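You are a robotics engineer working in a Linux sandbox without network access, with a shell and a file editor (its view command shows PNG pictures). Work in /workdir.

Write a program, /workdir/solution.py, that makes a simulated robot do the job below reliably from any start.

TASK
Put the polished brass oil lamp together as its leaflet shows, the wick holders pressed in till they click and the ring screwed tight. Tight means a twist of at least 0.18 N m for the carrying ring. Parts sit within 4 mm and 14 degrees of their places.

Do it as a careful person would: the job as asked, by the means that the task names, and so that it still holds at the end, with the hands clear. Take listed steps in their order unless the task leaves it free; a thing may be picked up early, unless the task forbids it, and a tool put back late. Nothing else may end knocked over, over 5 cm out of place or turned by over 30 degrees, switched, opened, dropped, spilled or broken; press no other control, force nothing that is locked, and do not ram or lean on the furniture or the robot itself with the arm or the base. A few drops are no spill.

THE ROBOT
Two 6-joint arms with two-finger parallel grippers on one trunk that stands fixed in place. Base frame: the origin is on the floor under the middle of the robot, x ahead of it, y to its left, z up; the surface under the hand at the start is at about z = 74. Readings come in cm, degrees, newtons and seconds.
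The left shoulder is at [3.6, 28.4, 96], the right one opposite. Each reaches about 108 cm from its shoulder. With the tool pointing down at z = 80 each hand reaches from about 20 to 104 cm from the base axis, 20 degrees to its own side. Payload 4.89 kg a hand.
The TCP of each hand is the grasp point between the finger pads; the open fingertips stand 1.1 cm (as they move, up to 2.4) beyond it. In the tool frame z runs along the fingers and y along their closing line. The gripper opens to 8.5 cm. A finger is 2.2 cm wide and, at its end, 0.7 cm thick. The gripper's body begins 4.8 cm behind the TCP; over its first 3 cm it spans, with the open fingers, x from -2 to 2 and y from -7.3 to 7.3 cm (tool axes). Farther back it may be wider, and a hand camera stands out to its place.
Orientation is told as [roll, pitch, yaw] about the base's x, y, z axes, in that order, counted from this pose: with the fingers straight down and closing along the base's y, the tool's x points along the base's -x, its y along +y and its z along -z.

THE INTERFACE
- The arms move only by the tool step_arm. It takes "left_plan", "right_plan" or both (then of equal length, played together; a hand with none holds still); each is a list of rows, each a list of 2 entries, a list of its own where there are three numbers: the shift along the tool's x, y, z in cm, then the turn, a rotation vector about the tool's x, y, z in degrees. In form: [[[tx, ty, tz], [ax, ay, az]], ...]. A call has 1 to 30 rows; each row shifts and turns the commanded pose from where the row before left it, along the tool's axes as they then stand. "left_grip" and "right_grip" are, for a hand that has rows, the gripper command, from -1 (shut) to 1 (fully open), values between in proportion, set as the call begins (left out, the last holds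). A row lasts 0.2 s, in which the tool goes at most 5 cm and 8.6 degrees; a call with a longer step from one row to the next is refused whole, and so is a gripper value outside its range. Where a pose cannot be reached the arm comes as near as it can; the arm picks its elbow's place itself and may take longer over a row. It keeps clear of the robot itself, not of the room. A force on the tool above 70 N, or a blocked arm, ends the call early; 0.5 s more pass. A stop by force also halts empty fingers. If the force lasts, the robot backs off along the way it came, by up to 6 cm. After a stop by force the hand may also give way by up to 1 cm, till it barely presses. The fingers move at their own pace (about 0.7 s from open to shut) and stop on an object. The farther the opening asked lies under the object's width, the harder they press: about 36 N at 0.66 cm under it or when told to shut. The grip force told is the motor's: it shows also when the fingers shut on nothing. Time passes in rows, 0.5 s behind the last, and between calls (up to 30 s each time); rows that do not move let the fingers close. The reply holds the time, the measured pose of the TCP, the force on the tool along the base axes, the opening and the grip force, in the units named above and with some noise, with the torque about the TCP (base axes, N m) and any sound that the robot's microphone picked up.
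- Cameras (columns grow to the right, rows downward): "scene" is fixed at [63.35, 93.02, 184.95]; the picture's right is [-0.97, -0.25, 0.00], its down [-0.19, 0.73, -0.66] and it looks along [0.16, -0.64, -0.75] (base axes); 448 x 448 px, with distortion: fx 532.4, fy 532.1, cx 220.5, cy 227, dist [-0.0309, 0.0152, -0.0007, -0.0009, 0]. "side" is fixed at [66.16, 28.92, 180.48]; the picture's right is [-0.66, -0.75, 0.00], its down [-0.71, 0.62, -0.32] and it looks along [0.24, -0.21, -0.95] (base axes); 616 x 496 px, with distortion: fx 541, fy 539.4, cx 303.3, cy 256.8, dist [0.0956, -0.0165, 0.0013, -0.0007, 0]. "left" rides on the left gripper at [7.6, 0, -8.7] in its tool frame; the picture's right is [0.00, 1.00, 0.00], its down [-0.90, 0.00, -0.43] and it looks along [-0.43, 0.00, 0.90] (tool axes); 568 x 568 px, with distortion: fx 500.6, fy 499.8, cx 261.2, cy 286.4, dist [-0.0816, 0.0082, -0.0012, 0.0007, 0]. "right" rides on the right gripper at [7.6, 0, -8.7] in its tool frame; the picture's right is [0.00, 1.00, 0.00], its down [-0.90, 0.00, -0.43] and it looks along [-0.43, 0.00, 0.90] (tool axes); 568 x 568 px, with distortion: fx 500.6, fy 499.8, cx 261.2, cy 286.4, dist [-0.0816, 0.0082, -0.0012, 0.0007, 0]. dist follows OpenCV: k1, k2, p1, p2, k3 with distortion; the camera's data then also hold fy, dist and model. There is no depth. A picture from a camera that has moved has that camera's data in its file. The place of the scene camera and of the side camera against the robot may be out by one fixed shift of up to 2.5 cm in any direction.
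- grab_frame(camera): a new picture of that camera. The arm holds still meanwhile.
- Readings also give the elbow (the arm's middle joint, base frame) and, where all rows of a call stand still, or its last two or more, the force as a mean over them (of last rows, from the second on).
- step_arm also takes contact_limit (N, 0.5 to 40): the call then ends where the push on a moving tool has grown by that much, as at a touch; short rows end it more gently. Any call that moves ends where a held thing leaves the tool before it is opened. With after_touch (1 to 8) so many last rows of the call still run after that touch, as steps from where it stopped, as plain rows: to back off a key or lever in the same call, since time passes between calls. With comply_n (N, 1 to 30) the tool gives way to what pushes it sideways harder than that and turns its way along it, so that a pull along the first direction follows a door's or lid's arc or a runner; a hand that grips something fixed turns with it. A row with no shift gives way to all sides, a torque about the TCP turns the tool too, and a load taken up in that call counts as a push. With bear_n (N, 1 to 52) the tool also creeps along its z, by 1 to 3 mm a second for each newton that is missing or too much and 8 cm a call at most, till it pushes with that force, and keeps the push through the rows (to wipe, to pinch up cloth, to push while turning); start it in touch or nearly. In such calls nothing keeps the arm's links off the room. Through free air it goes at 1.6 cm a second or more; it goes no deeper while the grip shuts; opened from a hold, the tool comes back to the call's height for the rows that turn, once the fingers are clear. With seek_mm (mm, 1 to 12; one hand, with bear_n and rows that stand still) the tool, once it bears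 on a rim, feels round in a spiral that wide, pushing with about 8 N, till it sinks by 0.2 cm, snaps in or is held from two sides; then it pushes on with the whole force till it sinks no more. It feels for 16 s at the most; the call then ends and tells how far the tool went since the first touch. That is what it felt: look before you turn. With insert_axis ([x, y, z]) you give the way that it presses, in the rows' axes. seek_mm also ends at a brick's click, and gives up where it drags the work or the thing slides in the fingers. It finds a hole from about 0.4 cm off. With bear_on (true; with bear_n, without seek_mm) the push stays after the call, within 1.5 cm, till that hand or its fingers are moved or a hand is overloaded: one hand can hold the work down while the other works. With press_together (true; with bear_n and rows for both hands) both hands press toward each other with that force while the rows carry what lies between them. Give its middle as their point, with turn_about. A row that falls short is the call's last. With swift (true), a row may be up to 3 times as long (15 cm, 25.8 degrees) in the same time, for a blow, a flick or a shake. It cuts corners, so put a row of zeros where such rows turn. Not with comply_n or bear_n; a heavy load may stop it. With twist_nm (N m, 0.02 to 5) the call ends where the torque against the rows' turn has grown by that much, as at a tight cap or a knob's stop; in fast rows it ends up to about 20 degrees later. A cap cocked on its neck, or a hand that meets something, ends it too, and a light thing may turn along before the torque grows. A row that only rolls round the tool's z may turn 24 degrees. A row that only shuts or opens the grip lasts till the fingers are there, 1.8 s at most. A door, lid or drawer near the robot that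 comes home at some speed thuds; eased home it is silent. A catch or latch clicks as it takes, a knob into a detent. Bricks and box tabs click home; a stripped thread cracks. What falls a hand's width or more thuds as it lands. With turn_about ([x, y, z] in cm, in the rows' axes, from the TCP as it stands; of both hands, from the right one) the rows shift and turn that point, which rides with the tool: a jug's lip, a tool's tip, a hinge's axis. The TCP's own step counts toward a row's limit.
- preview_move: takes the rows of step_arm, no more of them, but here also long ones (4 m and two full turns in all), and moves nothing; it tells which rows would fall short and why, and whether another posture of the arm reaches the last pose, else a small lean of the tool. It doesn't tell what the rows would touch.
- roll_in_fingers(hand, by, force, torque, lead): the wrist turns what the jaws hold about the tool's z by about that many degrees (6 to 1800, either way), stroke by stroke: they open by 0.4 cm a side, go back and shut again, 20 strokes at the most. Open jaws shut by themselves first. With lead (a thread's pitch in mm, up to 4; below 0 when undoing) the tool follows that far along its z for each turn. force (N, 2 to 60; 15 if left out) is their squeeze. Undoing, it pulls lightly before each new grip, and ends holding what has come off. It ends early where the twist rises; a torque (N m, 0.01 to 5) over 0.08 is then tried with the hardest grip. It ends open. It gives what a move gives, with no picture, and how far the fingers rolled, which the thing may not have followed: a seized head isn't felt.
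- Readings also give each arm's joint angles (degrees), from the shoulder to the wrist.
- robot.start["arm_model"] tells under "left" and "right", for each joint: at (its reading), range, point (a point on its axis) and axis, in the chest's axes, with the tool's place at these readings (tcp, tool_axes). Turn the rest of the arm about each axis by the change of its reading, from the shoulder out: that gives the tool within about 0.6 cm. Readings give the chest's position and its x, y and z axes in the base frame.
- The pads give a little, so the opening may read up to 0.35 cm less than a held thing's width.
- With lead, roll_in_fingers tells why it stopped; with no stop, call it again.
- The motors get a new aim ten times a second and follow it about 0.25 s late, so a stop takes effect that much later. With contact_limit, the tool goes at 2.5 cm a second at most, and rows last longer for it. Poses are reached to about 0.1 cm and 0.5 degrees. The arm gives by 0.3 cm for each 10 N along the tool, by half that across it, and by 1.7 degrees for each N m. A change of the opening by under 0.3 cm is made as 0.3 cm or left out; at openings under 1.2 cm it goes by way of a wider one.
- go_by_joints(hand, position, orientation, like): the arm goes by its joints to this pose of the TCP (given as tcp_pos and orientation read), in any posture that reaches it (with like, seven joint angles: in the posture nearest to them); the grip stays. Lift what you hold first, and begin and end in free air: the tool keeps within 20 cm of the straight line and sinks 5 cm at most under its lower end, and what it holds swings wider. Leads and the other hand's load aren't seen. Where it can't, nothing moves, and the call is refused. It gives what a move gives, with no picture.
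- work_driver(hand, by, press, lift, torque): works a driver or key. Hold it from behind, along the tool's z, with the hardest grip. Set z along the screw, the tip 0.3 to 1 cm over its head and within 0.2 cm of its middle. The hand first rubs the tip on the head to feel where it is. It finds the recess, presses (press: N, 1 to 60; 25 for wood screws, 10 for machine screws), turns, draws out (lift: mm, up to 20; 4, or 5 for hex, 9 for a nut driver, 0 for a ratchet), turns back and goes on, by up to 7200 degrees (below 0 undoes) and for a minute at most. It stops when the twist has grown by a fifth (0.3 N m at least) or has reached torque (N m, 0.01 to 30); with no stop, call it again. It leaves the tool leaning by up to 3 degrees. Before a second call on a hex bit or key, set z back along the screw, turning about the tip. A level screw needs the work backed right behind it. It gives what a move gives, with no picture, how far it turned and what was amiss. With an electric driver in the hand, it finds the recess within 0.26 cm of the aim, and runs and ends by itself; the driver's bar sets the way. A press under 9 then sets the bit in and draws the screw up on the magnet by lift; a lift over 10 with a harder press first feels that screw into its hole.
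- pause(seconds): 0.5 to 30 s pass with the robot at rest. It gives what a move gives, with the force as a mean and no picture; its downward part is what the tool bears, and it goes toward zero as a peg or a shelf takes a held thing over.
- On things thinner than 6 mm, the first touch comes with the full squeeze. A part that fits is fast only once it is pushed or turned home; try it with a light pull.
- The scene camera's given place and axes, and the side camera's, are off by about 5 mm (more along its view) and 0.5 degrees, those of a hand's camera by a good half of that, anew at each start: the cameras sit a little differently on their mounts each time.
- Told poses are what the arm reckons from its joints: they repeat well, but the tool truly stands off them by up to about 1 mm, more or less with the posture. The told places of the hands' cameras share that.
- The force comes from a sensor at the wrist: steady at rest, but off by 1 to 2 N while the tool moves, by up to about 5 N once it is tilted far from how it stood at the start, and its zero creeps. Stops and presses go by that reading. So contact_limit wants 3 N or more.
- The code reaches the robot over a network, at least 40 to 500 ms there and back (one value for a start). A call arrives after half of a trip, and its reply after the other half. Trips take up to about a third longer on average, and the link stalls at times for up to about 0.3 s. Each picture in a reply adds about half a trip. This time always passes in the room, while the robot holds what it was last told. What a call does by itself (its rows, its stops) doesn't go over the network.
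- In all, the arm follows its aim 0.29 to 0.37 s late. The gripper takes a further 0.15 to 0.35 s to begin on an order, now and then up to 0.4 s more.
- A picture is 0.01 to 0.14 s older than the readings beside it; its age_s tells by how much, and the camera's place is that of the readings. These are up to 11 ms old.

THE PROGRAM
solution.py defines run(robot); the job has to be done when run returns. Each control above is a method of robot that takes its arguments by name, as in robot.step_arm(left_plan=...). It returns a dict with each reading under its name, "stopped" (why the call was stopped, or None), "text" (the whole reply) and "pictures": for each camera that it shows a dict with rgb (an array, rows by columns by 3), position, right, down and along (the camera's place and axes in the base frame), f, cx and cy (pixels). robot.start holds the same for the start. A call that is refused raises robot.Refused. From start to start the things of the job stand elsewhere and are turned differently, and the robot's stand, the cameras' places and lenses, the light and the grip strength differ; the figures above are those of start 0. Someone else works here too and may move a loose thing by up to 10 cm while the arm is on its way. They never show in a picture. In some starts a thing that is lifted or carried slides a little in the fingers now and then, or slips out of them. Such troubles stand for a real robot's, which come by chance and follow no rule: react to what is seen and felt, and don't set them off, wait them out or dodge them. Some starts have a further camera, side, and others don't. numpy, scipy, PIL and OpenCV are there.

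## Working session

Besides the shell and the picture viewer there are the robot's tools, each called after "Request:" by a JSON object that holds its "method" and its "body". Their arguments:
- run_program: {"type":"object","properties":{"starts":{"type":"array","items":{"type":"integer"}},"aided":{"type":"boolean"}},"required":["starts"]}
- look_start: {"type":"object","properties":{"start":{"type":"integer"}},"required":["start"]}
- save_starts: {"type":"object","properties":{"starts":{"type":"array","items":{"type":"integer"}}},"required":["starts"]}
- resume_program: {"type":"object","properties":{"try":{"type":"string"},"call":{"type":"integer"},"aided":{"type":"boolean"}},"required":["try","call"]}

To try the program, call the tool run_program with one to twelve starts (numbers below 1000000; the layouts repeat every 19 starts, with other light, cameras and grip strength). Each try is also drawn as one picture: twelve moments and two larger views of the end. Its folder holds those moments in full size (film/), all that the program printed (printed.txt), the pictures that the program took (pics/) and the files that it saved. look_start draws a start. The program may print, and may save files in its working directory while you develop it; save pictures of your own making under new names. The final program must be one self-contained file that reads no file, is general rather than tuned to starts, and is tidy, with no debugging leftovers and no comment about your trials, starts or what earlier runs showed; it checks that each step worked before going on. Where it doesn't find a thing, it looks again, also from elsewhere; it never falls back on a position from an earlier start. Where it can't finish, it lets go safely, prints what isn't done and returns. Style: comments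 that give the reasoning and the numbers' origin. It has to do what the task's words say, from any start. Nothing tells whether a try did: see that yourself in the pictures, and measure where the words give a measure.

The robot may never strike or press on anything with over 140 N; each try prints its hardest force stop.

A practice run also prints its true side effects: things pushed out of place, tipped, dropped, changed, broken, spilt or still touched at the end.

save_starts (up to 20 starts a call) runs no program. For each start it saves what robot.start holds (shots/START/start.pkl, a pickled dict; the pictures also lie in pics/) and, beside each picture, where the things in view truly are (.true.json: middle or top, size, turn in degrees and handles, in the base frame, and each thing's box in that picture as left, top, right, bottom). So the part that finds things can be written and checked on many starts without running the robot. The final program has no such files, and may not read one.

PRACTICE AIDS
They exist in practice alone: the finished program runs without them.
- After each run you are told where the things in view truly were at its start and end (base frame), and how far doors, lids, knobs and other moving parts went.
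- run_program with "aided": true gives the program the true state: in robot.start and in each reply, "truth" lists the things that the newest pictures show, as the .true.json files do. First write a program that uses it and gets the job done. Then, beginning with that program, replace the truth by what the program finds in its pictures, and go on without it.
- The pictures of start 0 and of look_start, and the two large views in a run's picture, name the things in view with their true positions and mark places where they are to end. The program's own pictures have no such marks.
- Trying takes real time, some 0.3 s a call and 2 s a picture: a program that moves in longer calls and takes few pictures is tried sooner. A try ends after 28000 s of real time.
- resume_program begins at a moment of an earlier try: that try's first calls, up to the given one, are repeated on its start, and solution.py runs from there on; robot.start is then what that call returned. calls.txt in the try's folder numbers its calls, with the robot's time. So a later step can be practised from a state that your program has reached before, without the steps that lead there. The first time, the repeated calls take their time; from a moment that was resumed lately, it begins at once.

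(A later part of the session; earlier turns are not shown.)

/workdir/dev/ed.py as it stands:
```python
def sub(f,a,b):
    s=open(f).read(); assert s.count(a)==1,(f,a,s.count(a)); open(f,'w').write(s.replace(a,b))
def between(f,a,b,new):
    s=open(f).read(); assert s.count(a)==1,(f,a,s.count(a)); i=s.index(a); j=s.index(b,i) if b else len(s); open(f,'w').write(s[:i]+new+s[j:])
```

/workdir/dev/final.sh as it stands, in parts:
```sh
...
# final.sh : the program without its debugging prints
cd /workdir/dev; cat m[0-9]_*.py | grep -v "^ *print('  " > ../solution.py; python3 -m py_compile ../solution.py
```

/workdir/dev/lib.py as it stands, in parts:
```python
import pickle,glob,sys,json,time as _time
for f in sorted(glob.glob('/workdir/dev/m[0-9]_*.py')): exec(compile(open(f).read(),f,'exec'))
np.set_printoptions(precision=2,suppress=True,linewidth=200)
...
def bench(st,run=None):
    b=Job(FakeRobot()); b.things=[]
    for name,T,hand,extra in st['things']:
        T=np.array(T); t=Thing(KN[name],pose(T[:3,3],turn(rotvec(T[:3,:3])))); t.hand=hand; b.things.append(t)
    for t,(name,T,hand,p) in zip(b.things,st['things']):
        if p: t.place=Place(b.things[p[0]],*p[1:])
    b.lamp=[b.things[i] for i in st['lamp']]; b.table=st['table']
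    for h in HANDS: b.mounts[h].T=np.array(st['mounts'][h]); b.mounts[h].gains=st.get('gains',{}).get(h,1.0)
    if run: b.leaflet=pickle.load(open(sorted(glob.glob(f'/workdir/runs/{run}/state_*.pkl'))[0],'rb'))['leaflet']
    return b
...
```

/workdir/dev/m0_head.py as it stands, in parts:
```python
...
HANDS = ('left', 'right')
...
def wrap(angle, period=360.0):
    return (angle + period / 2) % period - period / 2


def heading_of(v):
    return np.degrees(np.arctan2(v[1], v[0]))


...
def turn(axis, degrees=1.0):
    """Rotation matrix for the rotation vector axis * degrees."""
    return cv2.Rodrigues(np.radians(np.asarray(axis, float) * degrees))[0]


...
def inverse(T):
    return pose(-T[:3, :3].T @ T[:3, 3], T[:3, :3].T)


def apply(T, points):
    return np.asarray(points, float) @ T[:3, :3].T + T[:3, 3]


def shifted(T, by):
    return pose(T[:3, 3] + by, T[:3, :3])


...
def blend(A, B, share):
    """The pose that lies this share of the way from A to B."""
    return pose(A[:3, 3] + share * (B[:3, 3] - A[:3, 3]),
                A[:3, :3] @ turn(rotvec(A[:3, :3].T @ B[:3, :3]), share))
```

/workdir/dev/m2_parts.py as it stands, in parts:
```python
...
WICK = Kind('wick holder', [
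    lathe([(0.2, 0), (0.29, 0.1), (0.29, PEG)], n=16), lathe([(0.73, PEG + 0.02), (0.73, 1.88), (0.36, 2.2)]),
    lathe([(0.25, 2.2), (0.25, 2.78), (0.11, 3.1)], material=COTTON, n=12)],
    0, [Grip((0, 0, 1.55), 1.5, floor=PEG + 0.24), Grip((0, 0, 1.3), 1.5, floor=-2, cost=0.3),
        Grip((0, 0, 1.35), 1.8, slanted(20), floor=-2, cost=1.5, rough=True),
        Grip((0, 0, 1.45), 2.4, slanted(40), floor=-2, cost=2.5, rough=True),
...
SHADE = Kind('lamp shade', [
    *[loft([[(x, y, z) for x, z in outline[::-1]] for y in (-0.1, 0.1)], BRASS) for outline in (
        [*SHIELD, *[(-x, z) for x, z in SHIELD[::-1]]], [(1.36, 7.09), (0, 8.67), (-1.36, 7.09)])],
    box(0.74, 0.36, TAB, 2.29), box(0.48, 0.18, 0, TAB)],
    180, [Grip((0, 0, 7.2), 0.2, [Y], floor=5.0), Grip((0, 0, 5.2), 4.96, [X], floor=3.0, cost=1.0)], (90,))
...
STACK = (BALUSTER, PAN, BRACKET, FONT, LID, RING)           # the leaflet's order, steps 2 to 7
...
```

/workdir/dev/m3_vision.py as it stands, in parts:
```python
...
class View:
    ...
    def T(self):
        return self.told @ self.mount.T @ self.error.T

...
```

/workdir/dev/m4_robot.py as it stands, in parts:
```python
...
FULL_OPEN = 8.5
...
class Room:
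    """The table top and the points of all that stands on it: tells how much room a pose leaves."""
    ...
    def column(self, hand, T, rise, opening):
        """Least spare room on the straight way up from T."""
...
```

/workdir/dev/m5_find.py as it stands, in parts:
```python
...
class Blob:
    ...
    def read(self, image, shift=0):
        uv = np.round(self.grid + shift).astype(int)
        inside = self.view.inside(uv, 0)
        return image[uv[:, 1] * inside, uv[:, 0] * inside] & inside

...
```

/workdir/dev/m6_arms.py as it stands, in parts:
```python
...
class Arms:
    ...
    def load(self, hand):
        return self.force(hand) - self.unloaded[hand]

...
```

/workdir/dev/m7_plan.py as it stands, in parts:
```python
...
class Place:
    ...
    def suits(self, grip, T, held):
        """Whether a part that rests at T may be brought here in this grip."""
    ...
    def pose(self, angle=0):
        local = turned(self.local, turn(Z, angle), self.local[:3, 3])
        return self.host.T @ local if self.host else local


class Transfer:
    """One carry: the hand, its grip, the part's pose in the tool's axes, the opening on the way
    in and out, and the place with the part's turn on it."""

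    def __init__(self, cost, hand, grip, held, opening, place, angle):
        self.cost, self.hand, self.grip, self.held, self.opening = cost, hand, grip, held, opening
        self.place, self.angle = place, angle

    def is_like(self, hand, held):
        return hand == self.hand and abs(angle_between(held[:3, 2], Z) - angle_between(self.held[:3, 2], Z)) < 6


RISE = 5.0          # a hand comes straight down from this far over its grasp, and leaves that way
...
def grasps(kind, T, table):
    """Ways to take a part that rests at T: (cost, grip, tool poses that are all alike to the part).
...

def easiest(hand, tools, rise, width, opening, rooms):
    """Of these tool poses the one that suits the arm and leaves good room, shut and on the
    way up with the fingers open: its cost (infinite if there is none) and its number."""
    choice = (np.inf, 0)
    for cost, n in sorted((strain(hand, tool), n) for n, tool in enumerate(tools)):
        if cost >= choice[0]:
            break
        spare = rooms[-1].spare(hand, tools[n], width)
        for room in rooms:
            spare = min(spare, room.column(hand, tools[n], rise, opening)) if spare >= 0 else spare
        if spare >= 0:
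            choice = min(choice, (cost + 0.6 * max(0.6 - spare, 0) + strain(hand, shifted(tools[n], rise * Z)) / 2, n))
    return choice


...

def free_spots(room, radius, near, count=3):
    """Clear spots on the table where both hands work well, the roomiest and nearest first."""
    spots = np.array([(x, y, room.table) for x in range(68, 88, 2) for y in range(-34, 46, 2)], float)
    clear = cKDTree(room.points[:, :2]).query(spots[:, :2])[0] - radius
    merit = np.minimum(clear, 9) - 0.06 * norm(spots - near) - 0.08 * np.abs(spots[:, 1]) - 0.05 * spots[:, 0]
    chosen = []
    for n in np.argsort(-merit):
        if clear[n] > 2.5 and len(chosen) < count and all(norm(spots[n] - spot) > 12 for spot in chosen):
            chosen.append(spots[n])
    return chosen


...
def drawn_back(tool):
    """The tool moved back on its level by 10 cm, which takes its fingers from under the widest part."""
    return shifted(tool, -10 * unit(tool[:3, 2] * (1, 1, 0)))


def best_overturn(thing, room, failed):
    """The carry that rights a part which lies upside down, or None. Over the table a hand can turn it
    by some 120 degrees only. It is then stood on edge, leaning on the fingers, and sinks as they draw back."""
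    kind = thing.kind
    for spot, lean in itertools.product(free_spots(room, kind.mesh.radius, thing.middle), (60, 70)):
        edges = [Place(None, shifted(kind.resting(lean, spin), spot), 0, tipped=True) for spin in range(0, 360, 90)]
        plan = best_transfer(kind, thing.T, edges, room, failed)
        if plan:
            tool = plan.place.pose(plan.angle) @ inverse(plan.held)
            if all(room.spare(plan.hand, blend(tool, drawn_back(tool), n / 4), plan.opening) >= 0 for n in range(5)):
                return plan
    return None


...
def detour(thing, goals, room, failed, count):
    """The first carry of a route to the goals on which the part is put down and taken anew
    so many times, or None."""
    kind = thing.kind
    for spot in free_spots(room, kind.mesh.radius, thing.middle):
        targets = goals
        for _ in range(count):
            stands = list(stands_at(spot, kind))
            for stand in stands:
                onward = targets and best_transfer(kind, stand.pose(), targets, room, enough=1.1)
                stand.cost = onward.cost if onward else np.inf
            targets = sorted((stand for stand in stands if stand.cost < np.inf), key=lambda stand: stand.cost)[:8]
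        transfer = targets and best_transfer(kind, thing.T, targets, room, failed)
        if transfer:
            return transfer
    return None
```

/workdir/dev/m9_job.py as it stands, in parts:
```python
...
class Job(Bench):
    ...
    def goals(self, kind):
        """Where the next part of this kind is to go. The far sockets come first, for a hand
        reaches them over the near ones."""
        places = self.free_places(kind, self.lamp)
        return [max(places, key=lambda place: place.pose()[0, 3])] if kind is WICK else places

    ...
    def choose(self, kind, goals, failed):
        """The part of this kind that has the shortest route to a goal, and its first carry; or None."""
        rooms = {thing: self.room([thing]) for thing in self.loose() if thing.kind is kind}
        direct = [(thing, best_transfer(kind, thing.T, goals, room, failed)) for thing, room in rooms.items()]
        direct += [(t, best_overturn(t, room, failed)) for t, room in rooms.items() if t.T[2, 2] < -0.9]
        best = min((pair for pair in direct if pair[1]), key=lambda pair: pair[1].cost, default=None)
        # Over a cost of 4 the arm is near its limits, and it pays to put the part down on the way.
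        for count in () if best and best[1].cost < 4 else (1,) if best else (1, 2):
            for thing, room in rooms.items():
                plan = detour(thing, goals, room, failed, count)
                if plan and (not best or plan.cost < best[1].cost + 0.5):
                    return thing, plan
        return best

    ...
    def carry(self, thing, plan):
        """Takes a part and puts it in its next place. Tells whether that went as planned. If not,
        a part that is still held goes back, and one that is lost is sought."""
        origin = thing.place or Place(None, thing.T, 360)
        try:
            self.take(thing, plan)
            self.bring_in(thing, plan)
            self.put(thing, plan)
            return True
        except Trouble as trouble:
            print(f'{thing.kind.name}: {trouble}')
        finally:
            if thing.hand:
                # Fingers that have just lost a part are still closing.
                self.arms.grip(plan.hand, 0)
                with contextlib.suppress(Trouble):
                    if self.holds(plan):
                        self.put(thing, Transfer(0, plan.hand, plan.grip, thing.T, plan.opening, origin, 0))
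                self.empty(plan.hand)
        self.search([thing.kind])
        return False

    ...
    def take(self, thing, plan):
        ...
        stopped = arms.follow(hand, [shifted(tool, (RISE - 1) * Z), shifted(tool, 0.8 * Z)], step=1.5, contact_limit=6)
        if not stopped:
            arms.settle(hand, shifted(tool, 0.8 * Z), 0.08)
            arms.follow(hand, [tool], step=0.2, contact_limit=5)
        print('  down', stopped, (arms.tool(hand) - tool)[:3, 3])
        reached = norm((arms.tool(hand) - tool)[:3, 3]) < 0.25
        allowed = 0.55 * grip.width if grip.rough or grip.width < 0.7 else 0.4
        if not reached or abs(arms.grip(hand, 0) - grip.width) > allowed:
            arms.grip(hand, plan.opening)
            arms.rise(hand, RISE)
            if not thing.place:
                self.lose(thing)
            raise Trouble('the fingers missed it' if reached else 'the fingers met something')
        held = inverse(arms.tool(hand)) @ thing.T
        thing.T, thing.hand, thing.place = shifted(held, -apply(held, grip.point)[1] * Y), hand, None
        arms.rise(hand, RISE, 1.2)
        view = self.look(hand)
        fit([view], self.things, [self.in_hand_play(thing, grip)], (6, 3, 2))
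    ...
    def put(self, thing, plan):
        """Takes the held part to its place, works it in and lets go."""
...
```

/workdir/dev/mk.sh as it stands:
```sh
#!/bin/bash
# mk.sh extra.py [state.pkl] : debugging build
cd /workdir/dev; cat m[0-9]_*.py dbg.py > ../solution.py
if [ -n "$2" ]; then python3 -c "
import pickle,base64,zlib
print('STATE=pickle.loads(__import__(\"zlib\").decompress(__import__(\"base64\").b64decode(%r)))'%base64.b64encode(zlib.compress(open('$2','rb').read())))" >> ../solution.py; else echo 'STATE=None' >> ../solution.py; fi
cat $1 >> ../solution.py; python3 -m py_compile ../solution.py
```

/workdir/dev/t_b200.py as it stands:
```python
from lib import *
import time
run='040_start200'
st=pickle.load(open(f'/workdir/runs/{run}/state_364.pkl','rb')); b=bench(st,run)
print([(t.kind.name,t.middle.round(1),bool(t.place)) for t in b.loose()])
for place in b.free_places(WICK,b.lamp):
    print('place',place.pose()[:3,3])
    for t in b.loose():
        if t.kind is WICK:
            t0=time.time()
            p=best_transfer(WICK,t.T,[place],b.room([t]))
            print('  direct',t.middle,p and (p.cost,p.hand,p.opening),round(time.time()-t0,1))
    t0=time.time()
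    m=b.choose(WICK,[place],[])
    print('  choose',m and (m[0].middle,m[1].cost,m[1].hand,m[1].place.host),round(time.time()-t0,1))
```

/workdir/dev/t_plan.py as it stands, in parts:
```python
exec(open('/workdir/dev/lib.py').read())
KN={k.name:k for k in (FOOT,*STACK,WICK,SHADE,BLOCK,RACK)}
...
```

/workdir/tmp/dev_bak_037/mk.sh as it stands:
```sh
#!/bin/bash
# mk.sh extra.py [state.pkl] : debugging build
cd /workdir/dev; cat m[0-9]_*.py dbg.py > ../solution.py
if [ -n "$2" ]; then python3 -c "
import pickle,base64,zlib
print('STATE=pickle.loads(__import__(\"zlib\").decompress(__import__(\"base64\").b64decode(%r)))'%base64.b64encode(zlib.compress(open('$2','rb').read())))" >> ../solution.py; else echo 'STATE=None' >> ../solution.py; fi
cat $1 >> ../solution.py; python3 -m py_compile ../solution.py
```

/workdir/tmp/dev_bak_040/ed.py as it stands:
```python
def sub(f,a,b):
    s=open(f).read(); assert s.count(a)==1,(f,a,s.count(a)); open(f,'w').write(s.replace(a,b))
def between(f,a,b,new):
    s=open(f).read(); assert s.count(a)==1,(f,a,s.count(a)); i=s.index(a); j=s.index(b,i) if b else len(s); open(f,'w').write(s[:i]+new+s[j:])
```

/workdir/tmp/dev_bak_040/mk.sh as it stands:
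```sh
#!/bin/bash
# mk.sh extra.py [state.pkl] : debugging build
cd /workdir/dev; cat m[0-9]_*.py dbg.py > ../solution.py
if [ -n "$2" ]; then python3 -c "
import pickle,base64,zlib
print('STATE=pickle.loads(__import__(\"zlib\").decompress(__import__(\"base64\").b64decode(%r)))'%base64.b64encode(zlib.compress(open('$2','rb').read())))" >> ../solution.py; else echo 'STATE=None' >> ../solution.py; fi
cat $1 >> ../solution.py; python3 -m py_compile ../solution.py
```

```bash
cd /workdir/dev; cat > /tmp/ed1.py <<'E'
import sys; sys.path.insert(0,'/workdir/dev')
from ed import *
f='m7_plan.py'
between(f,'class Transfer:','    def is_like','''class Transfer:
    """One carry: the hand, its grip, the part's pose in the tool's axes, the openings on the way
    in and on the way out, and the place with the part's turn on it."""

    def __init__(self, cost, hand, grip, held, opening, release, place, angle):
        self.cost, self.hand, self.grip, self.held = cost, hand, grip, held
        self.opening, self.release, self.place, self.angle = opening, release, place, angle

''')
between(f,'def easiest(hand','def free_spots','''def easiest(hand, grip, tools, rise, rooms):
    """Of these tool poses the one that suits the arm and leaves good room, shut and on the way up with
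    the fingers as far open as may be: its cost (infinite if there is none), its number and that opening."""
    choice = (np.inf, 0, 0)
    for cost, n in sorted((strain(hand, tool), n) for n, tool in enumerate(tools)):
        if cost + 0.27 >= choice[0]:
            break
        shut = rooms[-1].spare(hand, tools[n], grip.width)
        for slack in (2.2, 1.2, 0.7) if shut >= 0 else ():
            spare, opening = shut, min(grip.width + slack, FULL_OPEN)
            for room in rooms:
                spare = min(spare, room.column(hand, tools[n], rise, opening)) if spare >= 0 else spare
            if spare >= 0:
                cost += 0.6 / slack + 0.6 * max(0.6 - spare, 0) + strain(hand, shifted(tools[n], rise * Z)) / 2
                choice = min(choice, (cost, n, opening))
                break
    return choice


def is_handy(kind, T, room):
    """Whether there is a fair choice of firm grasps for a part at T."""
    rooms = (Room(room.table, apply(T, kind.mesh.skin)), room)
    takes = (easiest(hand, grip, tools, RISE, rooms)[0] < np.inf
             for _, grip, tools in grasps(kind, T, room.table) if not grip.rough for hand in HANDS)
    return len(list(itertools.islice(filter(None, takes), 8))) == 8


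def best_transfer(kind, T, places, room, failed=(), enough=0.9):
    """An easy single carry of a part from T to one of the places, or None. The room holds
    everything but the part. Grasps like those of failed carries count as harder."""
    rooms = (Room(room.table, apply(T, kind.mesh.skin)), room)
    best = None
    for cost, grip, tools in grasps(kind, T, room.table):
        if best and cost + enough + min(place.cost for place in places) >= best.cost:
            break
        suited = [place for place in places if place.suits(grip, T, inverse(tools[0]) @ T)]
        for hand in HANDS if suited else ():
            taking, n, opening = easiest(hand, grip, tools, RISE, rooms)
            held = inverse(tools[n]) @ T
            taking += cost + 0.7 * sum(other.is_like(hand, held) for other in failed)
            for place in suited:
                if taking + place.cost < (best.cost if best else np.inf):
                    angles = range(0, 360, place.spin or 15)
                    putting, n, release = easiest(hand, grip, [place.pose(a) @ inverse(held) for a in angles],
                                                  place.depth + 1.5, (room,))
                    total = taking + putting + place.cost
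                    if total < (best.cost if best else np.inf):
                        best = Transfer(total, hand, grip, held, opening, release, place, angles[n])
    return best


''')
sub(f,'blend(tool, drawn_back(tool), n / 4), plan.opening)','blend(tool, drawn_back(tool), n / 4), plan.release)')
sub(f,'enough=1.1','enough=1.4')
f='m9_job.py'
sub(f,'''                        self.put(thing, Transfer(0, plan.hand, plan.grip, thing.T, plan.opening, origin, 0))''',
'''                        back = Transfer(0, plan.hand, plan.grip, thing.T, plan.opening, plan.opening, origin, 0)
                        self.put(thing, back)''')
sub(f,'''        arms.grip(hand, plan.opening)
        if place.tipped:''','''        arms.grip(hand, plan.release)
        if place.tipped:''')
sub(f,'''        # Over a cost of 4 the arm''','''        # Over a cost of 4.3 the arm''')
sub(f,'best[1].cost < 4 else','best[1].cost < 4.3 else')
sub(f,'plan.cost < best[1].cost + 0.5','plan.cost < best[1].cost + 0.8')
E
python3 /tmp/ed1.py; python3 t_b200.py; grep -n "easiest\|Transfer(" dbg.py e5.py m8*.py; cat e5.py dbg.py
```

```text
[('lamp shade', array([ 90. , -24.9,  78.6]), True), ('lamp shade', array([ 90. , -19.3,  78.6]), True), ('wick holder', array([66.3, 26.7, 74.7]), False), ('wick holder', array([82. ,  2. , 74.7]), False), ('wick holder', array([ 80.1, -27.9,  74.7]), False)]
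place [82.   10.68 86.95]
  direct [66.29 26.72 74.73] (np.float64(2.2016838462020227), 'left', 3.7) 1.2
  direct [82.    2.   74.73] None 1.2
  direct [ 80.11 -27.93  74.73] (np.float64(2.5692708023474644), 'right', 3.7) 1.1
  choose (array([66.29, 26.72, 74.73]), np.float64(2.2016838462020227), 'left', <lib.Thing object at 0x7fbda2ad3100>) 3.6
place [81.78 18.68 86.95]
  direct [66.29 26.72 74.73] (np.float64(2.325605746847839), 'left', 3.7) 1.5
  direct [82.    2.   74.73] None 1.2
  direct [ 80.11 -27.93  74.73] (np.float64(2.6014825416265754), 'right', 3.7) 1.2
  choose (array([66.29, 26.72, 74.73]), np.float64(2.325605746847839), 'left', <lib.Thing object at 0x7fbda2ad3100>) 4.0
place [89.78 18.89 86.95]
  direct [66.29 26.72 74.73] (np.float64(2.559934147951931), 'left', 3.7) 1.9
  direct [82.    2.   74.73] None 1.2
  direct [ 80.11 -27.93  74.73] None 1.2
  choose (array([66.29, 26.72, 74.73]), np.float64(2.559934147951931), 'left', <lib.Thing object at 0x7fbda2ad3100>) 4.3
_Job=Job
class Job(_Job):
    def __init__(s,robot):
        super().__init__(robot); DBG.attach(s); s.skip=[]
    def survey(s):
        if STATE and s.arms.reply['time']>1: DBG.load(s,STATE); s.skip=[t.kind for t in s.lamp[1:]]
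        else: super().survey(); DBG.save('survey')
    def make_ready(s):
        if not s.skip: super().make_ready()
    def mount(s,kind):
        if kind in s.skip: s.skip.remove(kind); return
        super().mount(kind); DBG.save(kind.name)
        if len(s.lamp)==13: print('all on, t =',s.arms.reply['time'])
    def carry(s,t,plan):
        print('  CARRY',t.kind.name,plan.hand,'grip',t.kind.grips.index(plan.grip),DBG.desc(t.T@inverse(plan.held)),'>',DBG.desc(plan.place.pose(plan.angle)@inverse(plan.held)),round(plan.cost,1),t.middle,plan.place.pose()[:3,3])
        return super().carry(t,plan)
import pickle, os, time as _t, builtins
np.set_printoptions(precision=2,suppress=True,linewidth=220,legacy='1.25')
class DBG:
    n=0; looks=[]
    @staticmethod
    def desc(T):
        h=heading_of(T[:3,1])-90; z=turn(Z,-h)@T[:3,2]
        return f'h{wrap(h):.0f} l{np.degrees(np.arctan2(z[0],-z[2])):.0f}'
    @staticmethod
    def state(b):
        pl=lambda p:p and p.host in b.things and (b.things.index(p.host),p.local,p.spin,p.depth,p.screwed)
        return dict(things=[(t.kind.name,t.T,t.hand,pl(t.place)) for t in b.things],lamp=[b.things.index(t) for t in b.lamp if t in b.things],mounts={h:m.T for h,m in b.mounts.items()},gains={h:m.gains for h,m in b.mounts.items()},table=b.table,call=DBG.n)
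    @staticmethod
    def save(name):
        pickle.dump(dict(DBG.state(DBG.b),leaflet=DBG.b.leaflet),open(f'state_{DBG.n}.pkl','wb')); print(f'  == state {name} at call {DBG.n}')
    @staticmethod
    def load(b,st):
        KN={k.name:k for k in (FOOT,*STACK,WICK,SHADE,BLOCK,RACK)}
        b.things=[]
        for name,T,hand,extra in st['things']:
            T=np.array(T); t=Thing(KN[name],pose(T[:3,3],turn(rotvec(T[:3,:3])))); t.hand=hand; b.things.append(t)
        for t,(name,T,hand,p) in zip(b.things,st['things']):
            if p: t.place=Place(b.things[p[0]],*p[1:])
        b.lamp=[b.things[i] for i in st['lamp']]; b.table=st['table']; b.leaflet=np.array(st.get('leaflet',np.zeros((0,3)))); DBG.n=st['call']
        for t in b.lamp:
            if t.kind is RING: t.T[:3,3]=t.place.pose()[:3,3]
        for h in HANDS: b.mounts[h].T=np.array(st['mounts'][h]); b.mounts[h].gains=st.get('gains',{}).get(h,1.0)
    @staticmethod
    def attach(b):
        DBG.b=b; DBG.n=0; call=b.arms.call; look=b.look; log=open('log.txt','w'); lk=open('looks.pkl','wb')
        def call2(control,**a):
            try: r=call(control,**a)
            except Trouble as e: builtins.print('REFUSED',e,file=log,flush=True); raise
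            DBG.n+=1
            if control!='grab_frame':
                h='left' if 'left_plan' in a or a.get('hand')=='left' else 'right'
                extra=[l for l in r['text'].splitlines() if not l.startswith(('left_','right_','time','chest','stopped','left joints','right joints'))]
                st=(r['stopped'] or '').replace('the force on the tool changed by as much as was asked; the commanded pose now lies on the row\'s line, as far along as the tool got','TOUCH')
                builtins.print(DBG.n,r['time'],h[0].upper(),len(a.get(h+'_plan',[])),{k.replace(h+'_',''):(round(v,2) if isinstance(v,float) else v) for k,v in a.items() if not k.endswith('plan')} or '',r[h+'_tcp_pos'],DBG.desc(b.arms.tool(h)),'F',r.get(h+'_mean force',r[h+'_force']),r[h+'_moment'],r[h+'_opening'],st[:200],extra or '',file=log,flush=True)
            else:
                out=[]; tools={h:b.arms.tool(h) for h in HANDS}; DBG.truth=r.get('truth')
                tr=r.get('truth') or []
                for q in (tr['things'] if isinstance(tr,dict) else tr) if b.things else []:
                    mine=[(apply(t.at(tools),t.kind.mesh.middle)-q['centre'],t) for t in b.things if t.kind.name==q['name']]
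                    if mine:
                        d,t=min(mine,key=lambda m:norm(m[0])); dt=angle_between(t.at(tools)[:3,2],Z)-q['tilt']
                        if t.hand or norm(d)>.35 or abs(dt)>5: out.append(f"{'HELD' if t.hand else 'OFF'} {q['name']} {d} tilt {dt:+.0f}"+('' if norm(d)<.35 else f" true {q['centre']} t{q['tilt']} y{q['yaw']}"))
                    elif 'leaflet' not in q['name']: out.append(f"UNKNOWN {q['name']} {q['centre']} t{q['tilt']} y{q['yaw']}")
                new=[o for o in out if o not in DBG.looks]; DBG.looks+=new
                builtins.print(DBG.n,'picture',a['camera'],*new,file=log,flush=True)
            return r
        def look2(hand):
            v=look(hand)
            pickle.dump(dict(DBG.state(b),hand=hand,tools=v.tools,openings={h:b.arms.opening(h) for h in HANDS},truth=DBG.truth),lk); lk.flush()
            return v
        b.arms.call=call2; b.look=look2
        def p2(*a,**k):
            if not str(a[0]).startswith('  '): builtins.print(DBG.n,*a)
            builtins.print('#',*a,file=log,flush=True)
        globals()['print']=p2
```

```bash
cd /workdir/dev; cat > /tmp/ed2.py <<'E'
import sys; sys.path.insert(0,'/workdir/dev')
from ed import *
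f='m7_plan.py'
sub(f,'if cost + 0.27 >= choice[0]','if cost >= choice[0]')
sub(f,'for slack in (2.2, 1.2, 0.7) if shut >= 0 else ():','for slack, extra in ((2.2, 0), (1.2, 0.25), (0.7, 0.6)) if shut >= 0 else ():')
sub(f,'cost += 0.6 / slack + 0.6','cost += extra + 0.6')
sub(f,'enough=0.9','enough=0.35')
sub(f,'enough=1.4','enough=0.85')
f='m9_job.py'
sub(f,'Over a cost of 4.3','Over a cost of 3.7')
sub(f,'best[1].cost < 4.3','best[1].cost < 3.7')
sub(f,'best[1].cost + 0.8','best[1].cost + 0.25')
E
python3 /tmp/ed2.py
cat > t_reg.py <<'E'
import sys,os
src=open('/workdir/dev/lib.py').read().replace('/workdir/dev/m[0-9]',sys.argv[1]+'/m[0-9]')
exec(src)
import time
def desc(T):
    h=heading_of(T[:3,1])-90; z=turn(Z,-h)@T[:3,2]
    return f'h{wrap(h):.0f} l{np.degrees(np.arctan2(z[0],-z[2])):.0f}'
steps=[*STACK, WICK, WICK, WICK, WICK, SHADE, SHADE]
for run in sys.argv[2:]:
    for f in sorted(glob.glob(f'/workdir/runs/{run}/state_*.pkl'),key=lambda f:int(f.split('_')[-1][:-4])):
        st=pickle.load(open(f,'rb')); b=bench(st,run); n=len(b.lamp)-1
        if n>=12: continue
        k=steps[n]; t0=time.time(); m=b.choose(k,b.goals(k),[])
        p=m and m[1]
        print(run,n,k.name,p and (p.hand,k.grips.index(p.grip),desc(m[0].T@inverse(p.held)),desc(p.place.pose(p.angle)@inverse(p.held)),round(float(p.cost),1),round(p.opening,1),round(getattr(p,'release',p.opening),1),bool(p.place.host)),round(time.time()-t0),flush=True)
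E
(timeout 550 python3 t_reg.py /workdir/dev 040_start194 040_start195 040_start196 040_start197 > /tmp/new.txt &
timeout 550 python3 t_reg.py /workdir/tmp/dev_bak_040 040_start194 040_start195 040_start196 040_start197 > /tmp/old.txt; wait); paste -d'|' <(cut -d' ' -f2- /tmp/old.txt) <(cut -d' ' -f3- /tmp/new.txt | sed 's/^[a-z ]*(/(/') | tr -d "'" | cut -c1-170
```

```text
0 baluster (left, 0, h17 l40, h-11 l40, 1.1, 5.7, 5.7, True) 1|(left, 0, h17 l40, h-11 l40, 0.8, 5.7, 5.7, True) 1
1 drip pan (left, 0, h2 l32, h-11 l32, 1.3, 4.5, 4.5, True) 1|(left, 0, h2 l32, h-11 l32, 1.0, 4.5, 4.5, True) 1
2 shade bracket (left, 0, h-19 l28, h-93 l28, 2.0, 4.6, 4.6, True) 1|(left, 0, h-19 l28, h-93 l28, 1.8, 4.6, 4.6, True) 1
3 oil font (left, 0, h-6 l32, h-3 l32, 1.3, 8.0, 8.0, True) 0|(left, 0, h-6 l32, h-3 l32, 1.0, 8.0, 8.0, True) 0
4 font lid (left, 0, h30 l0, h-3 l-0, 0.7, 5.0, 5.0, True) 0|(left, 0, h30 l0, h-3 l-0, 0.4, 5.0, 5.0, True) 0
5 carrying ring (left, 0, h-71 l44, h0 l-60, 2.3, 6.2, 6.2, False) 4|(left, 0, h-71 l44, h0 l-60, 1.8, 6.2, 6.2, False) 4
6 wick holder (left, 0, h-13 l-12, h-49 l78, 2.6, 3.7, 3.7, True) 6|(left, 0, h-13 l-8, h-49 l82, 2.3, 3.7, 2.7, True) 6
7 wick holder (right, 0, h-119 l-12, h56 l78, 2.6, 3.7, 3.7, True) 4|(right, 0, h-119 l-12, h56 l78, 2.4, 3.7, 3.7, True) 4
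8 wick holder (right, 0, h-61 l-8, h-4 l82, 2.0, 3.7, 3.7, True) 2|(right, 0, h-61 l-8, h-4 l82, 1.7, 3.7, 3.7, True) 2
9 wick holder (left, 0, h-157 l-12, h-20 l78, 2.2, 3.7, 3.7, True) 2|(left, 0, h-157 l-12, h-20 l78, 2.0, 3.7, 3.7, True) 2
10 lamp shade (right, 0, h0 l32, h-4 l32, 1.1, 2.4, 2.4, True) 0|(right, 0, h0 l28, h-4 l28, 0.9, 2.4, 2.4, True) 0
11 lamp shade (right, 0, h0 l40, h-4 l40, 1.2, 2.4, 2.4, True) 0|(right, 0, h0 l36, h-4 l36, 1.0, 2.4, 2.4, True) 0
0 baluster (left, 0, h-16 l40, h-16 l40, 1.2, 5.7, 5.7, True) 1|(left, 0, h-16 l40, h-16 l40, 0.9, 5.7, 5.7, True) 2
1 drip pan (left, 0, h-1 l32, h-15 l32, 1.3, 4.5, 4.5, True) 1|(left, 0, h-1 l32, h-15 l32, 1.0, 4.5, 4.5, True) 1
2 shade bracket (left, 0, h-1 l-28, h-90 l-28, 1.9, 4.6, 4.6, True) 1|(left, 0, h-1 l-28, h-90 l-28, 1.6, 4.6, 4.6, True) 1
3 oil font (right, 0, h22 l32, h0 l32, 1.3, 8.0, 8.0, True) 0|(right, 0, h22 l32, h0 l32, 1.1, 8.0, 8.0, True) 0
4 font lid (left, 0, h-11 l0, h-15 l0, 0.7, 5.0, 5.0, True) 0|(left, 0, h-11 l0, h-15 l0, 0.4, 5.0, 5.0, True) 0
5 carrying ring (left, 0, h61 l12, h0 l12, 3.5, 6.2, 6.2, False) 20|(left, 0, h61 l12, h0 l12, 2.7, 6.2, 6.2, False) 19
6 wick holder (right, 0, h136 l-12, h45 l78, 2.3, 3.7, 3.7, True) 5|(right, 0, h136 l-12, h45 l78, 2.1, 3.7, 3.7, True) 5
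7 wick holder (right, 0, h-52 l-0, h30 l-0, 3.7, 3.7, 3.7, False) 16|(right, 0, h-52 l-0, h30 l-0, 3.1, 3.7, 3.7, False) 15
8 wick holder (right, 0, h-13 l-8, h-0 l82, 2.1, 3.7, 3.7, True) 1|(right, 0, h-13 l-8, h-0 l82, 1.9, 3.7, 3.7, True) 1
9 wick holder (right, 0, h-156 l-8, h60 l82, 2.5, 3.7, 3.7, True) 1|(right, 0, h-156 l-8, h60 l82, 2.3, 3.7, 3.7, True) 1
10 lamp shade (right, 0, h0 l20, h0 l20, 1.0, 2.4, 2.4, True) 0|(right, 0, h0 l20, h0 l20, 0.8, 2.4, 2.4, True) 0
11 lamp shade (right, 0, h0 l28, h0 l28, 1.2, 2.4, 2.4, True) 0|(right, 0, h0 l28, h0 l28, 0.9, 2.4, 2.4, True) 0
0 baluster (left, 0, h-13 l40, h-15 l40, 1.1, 5.7, 5.7, True) 1|(left, 0, h-13 l40, h-15 l40, 0.8, 5.7, 5.7, True) 1
1 drip pan (left, 0, h1 l32, h-15 l32, 1.3, 4.5, 4.5, True) 2|(left, 0, h1 l32, h-15 l32, 1.0, 4.5, 4.5, True) 2
2 shade bracket (left, 0, h89 l28, h-90 l28, 2.2, 4.6, 4.6, True) 1|(left, 0, h89 l28, h-90 l28, 1.9, 4.6, 4.6, True) 1
3 oil font (right, 0, h-19 l32, h-0 l32, 1.3, 8.0, 8.0, True) 0|(right, 0, h-19 l32, h-0 l32, 1.1, 8.0, 8.0, True) 0
4 font lid (left, 0, h3 l16, h-15 l16, 0.8, 5.0, 5.0, True) 0|(left, 0, h3 l16, h-15 l16, 0.5, 5.0, 5.0, True) 0
5 carrying ring (right, 0, h49 l44, h30 l44, 3.8, 6.2, 6.2, False) 20|(right, 0, h49 l44, h0 l44, 3.1, 6.2, 6.2, False) 20
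6 wick holder (left, 0, h-16 l-8, h-45 l82, 1.7, 3.7, 3.7, True) 5|(left, 0, h-16 l-8, h-45 l82, 1.4, 3.7, 3.7, True) 5
7 wick holder (right, 0, h31 l-12, h44 l78, 2.0, 3.7, 3.7, True) 5|(right, 0, h31 l-12, h44 l78, 1.8, 3.7, 3.7, True) 5
8 wick holder (left, 0, h-52 l-8, h15 l82, 1.7, 3.7, 3.7, True) 2|(left, 0, h-52 l-8, h15 l82, 1.5, 3.7, 3.7, True) 2
9 wick holder (right, 0, h-91 l-12, h14 l78, 2.2, 3.7, 3.7, True) 1|(right, 0, h-91 l-12, h14 l78, 1.9, 3.7, 3.7, True) 1
10 lamp shade (right, 0, h0 l16, h-0 l16, 0.9, 2.4, 2.4, True) 0|(right, 0, h0 l12, h-0 l12, 0.8, 2.4, 2.4, True) 0
11 lamp shade (right, 0, h0 l28, h-0 l28, 1.1, 2.4, 2.4, True) 0|(right, 0, h0 l28, h-0 l28, 0.9, 2.4, 2.4, True) 0
0 baluster (left, 0, h14 l40, h-16 l40, 1.1, 5.7, 5.7, True) 1|(left, 0, h14 l40, h-16 l40, 0.8, 5.7, 5.7, True) 1
1 drip pan (left, 0, h-1 l32, h-15 l32, 1.3, 4.5, 4.5, True) 1|(left, 0, h-1 l32, h-15 l32, 1.0, 4.5, 4.5, True) 1
2 shade bracket (right, 0, h92 l28, h90 l28, 2.0, 4.6, 4.6, True) 1|(right, 0, h92 l28, h90 l28, 1.7, 4.6, 4.6, True) 1
3 oil font (left, 0, h-10 l32, h-1 l32, 1.3, 8.0, 8.0, True) 0|(left, 0, h-10 l32, h-1 l32, 1.0, 8.0, 8.0, True) 0
4 font lid (left, 0, h13 l0, h-16 l0, 0.7, 5.0, 5.0, True) 0|(left, 0, h13 l0, h-16 l0, 0.4, 5.0, 5.0, True) 0
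5 carrying ring (right, 0, h-83 l-48, h30 l56, 2.5, 6.2, 6.2, False) 9|(right, 0, h-83 l-48, h30 l56, 2.0, 6.2, 6.2, False) 9
6 wick holder (left, 0, h126 l-12, h-46 l78, 2.6, 3.7, 3.7, True) 6|(left, 0, h126 l-8, h-46 l82, 2.2, 3.7, 2.7, True) 6
7 wick holder (right, 0, h135 l-12, h44 l78, 2.4, 3.7, 3.7, True) 3|(right, 0, h135 l-12, h44 l78, 2.1, 3.7, 3.7, True) 3
8 wick holder (left, 0, h-91 l48, h0 l48, 4.3, 2.7, 2.7, False) 9|(left, 0, h-91 l48, h0 l48, 3.8, 2.7, 3.7, False) 8
9 wick holder (left, 1, h-22 l36, h-60 l36, 4.1, 3.7, 3.7, False) 7|(left, 1, h-22 l36, h-60 l36, 3.5, 3.7, 3.7, False) 6
10 lamp shade (right, 0, h0 l24, h-1 l24, 1.0, 2.4, 2.4, True) 0|(right, 0, h0 l20, h-1 l20, 0.9, 2.4, 2.4, True) 0
11 lamp shade (right, 0, h0 l28, h-1 l28, 1.2, 2.4, 2.4, True) 0|(right, 0, h0 l28, h-1 l28, 0.9, 2.4, 2.4, True) 0
```

```bash
cd /workdir/dev; ./mk.sh e5.py
```

```text
(no output)
```

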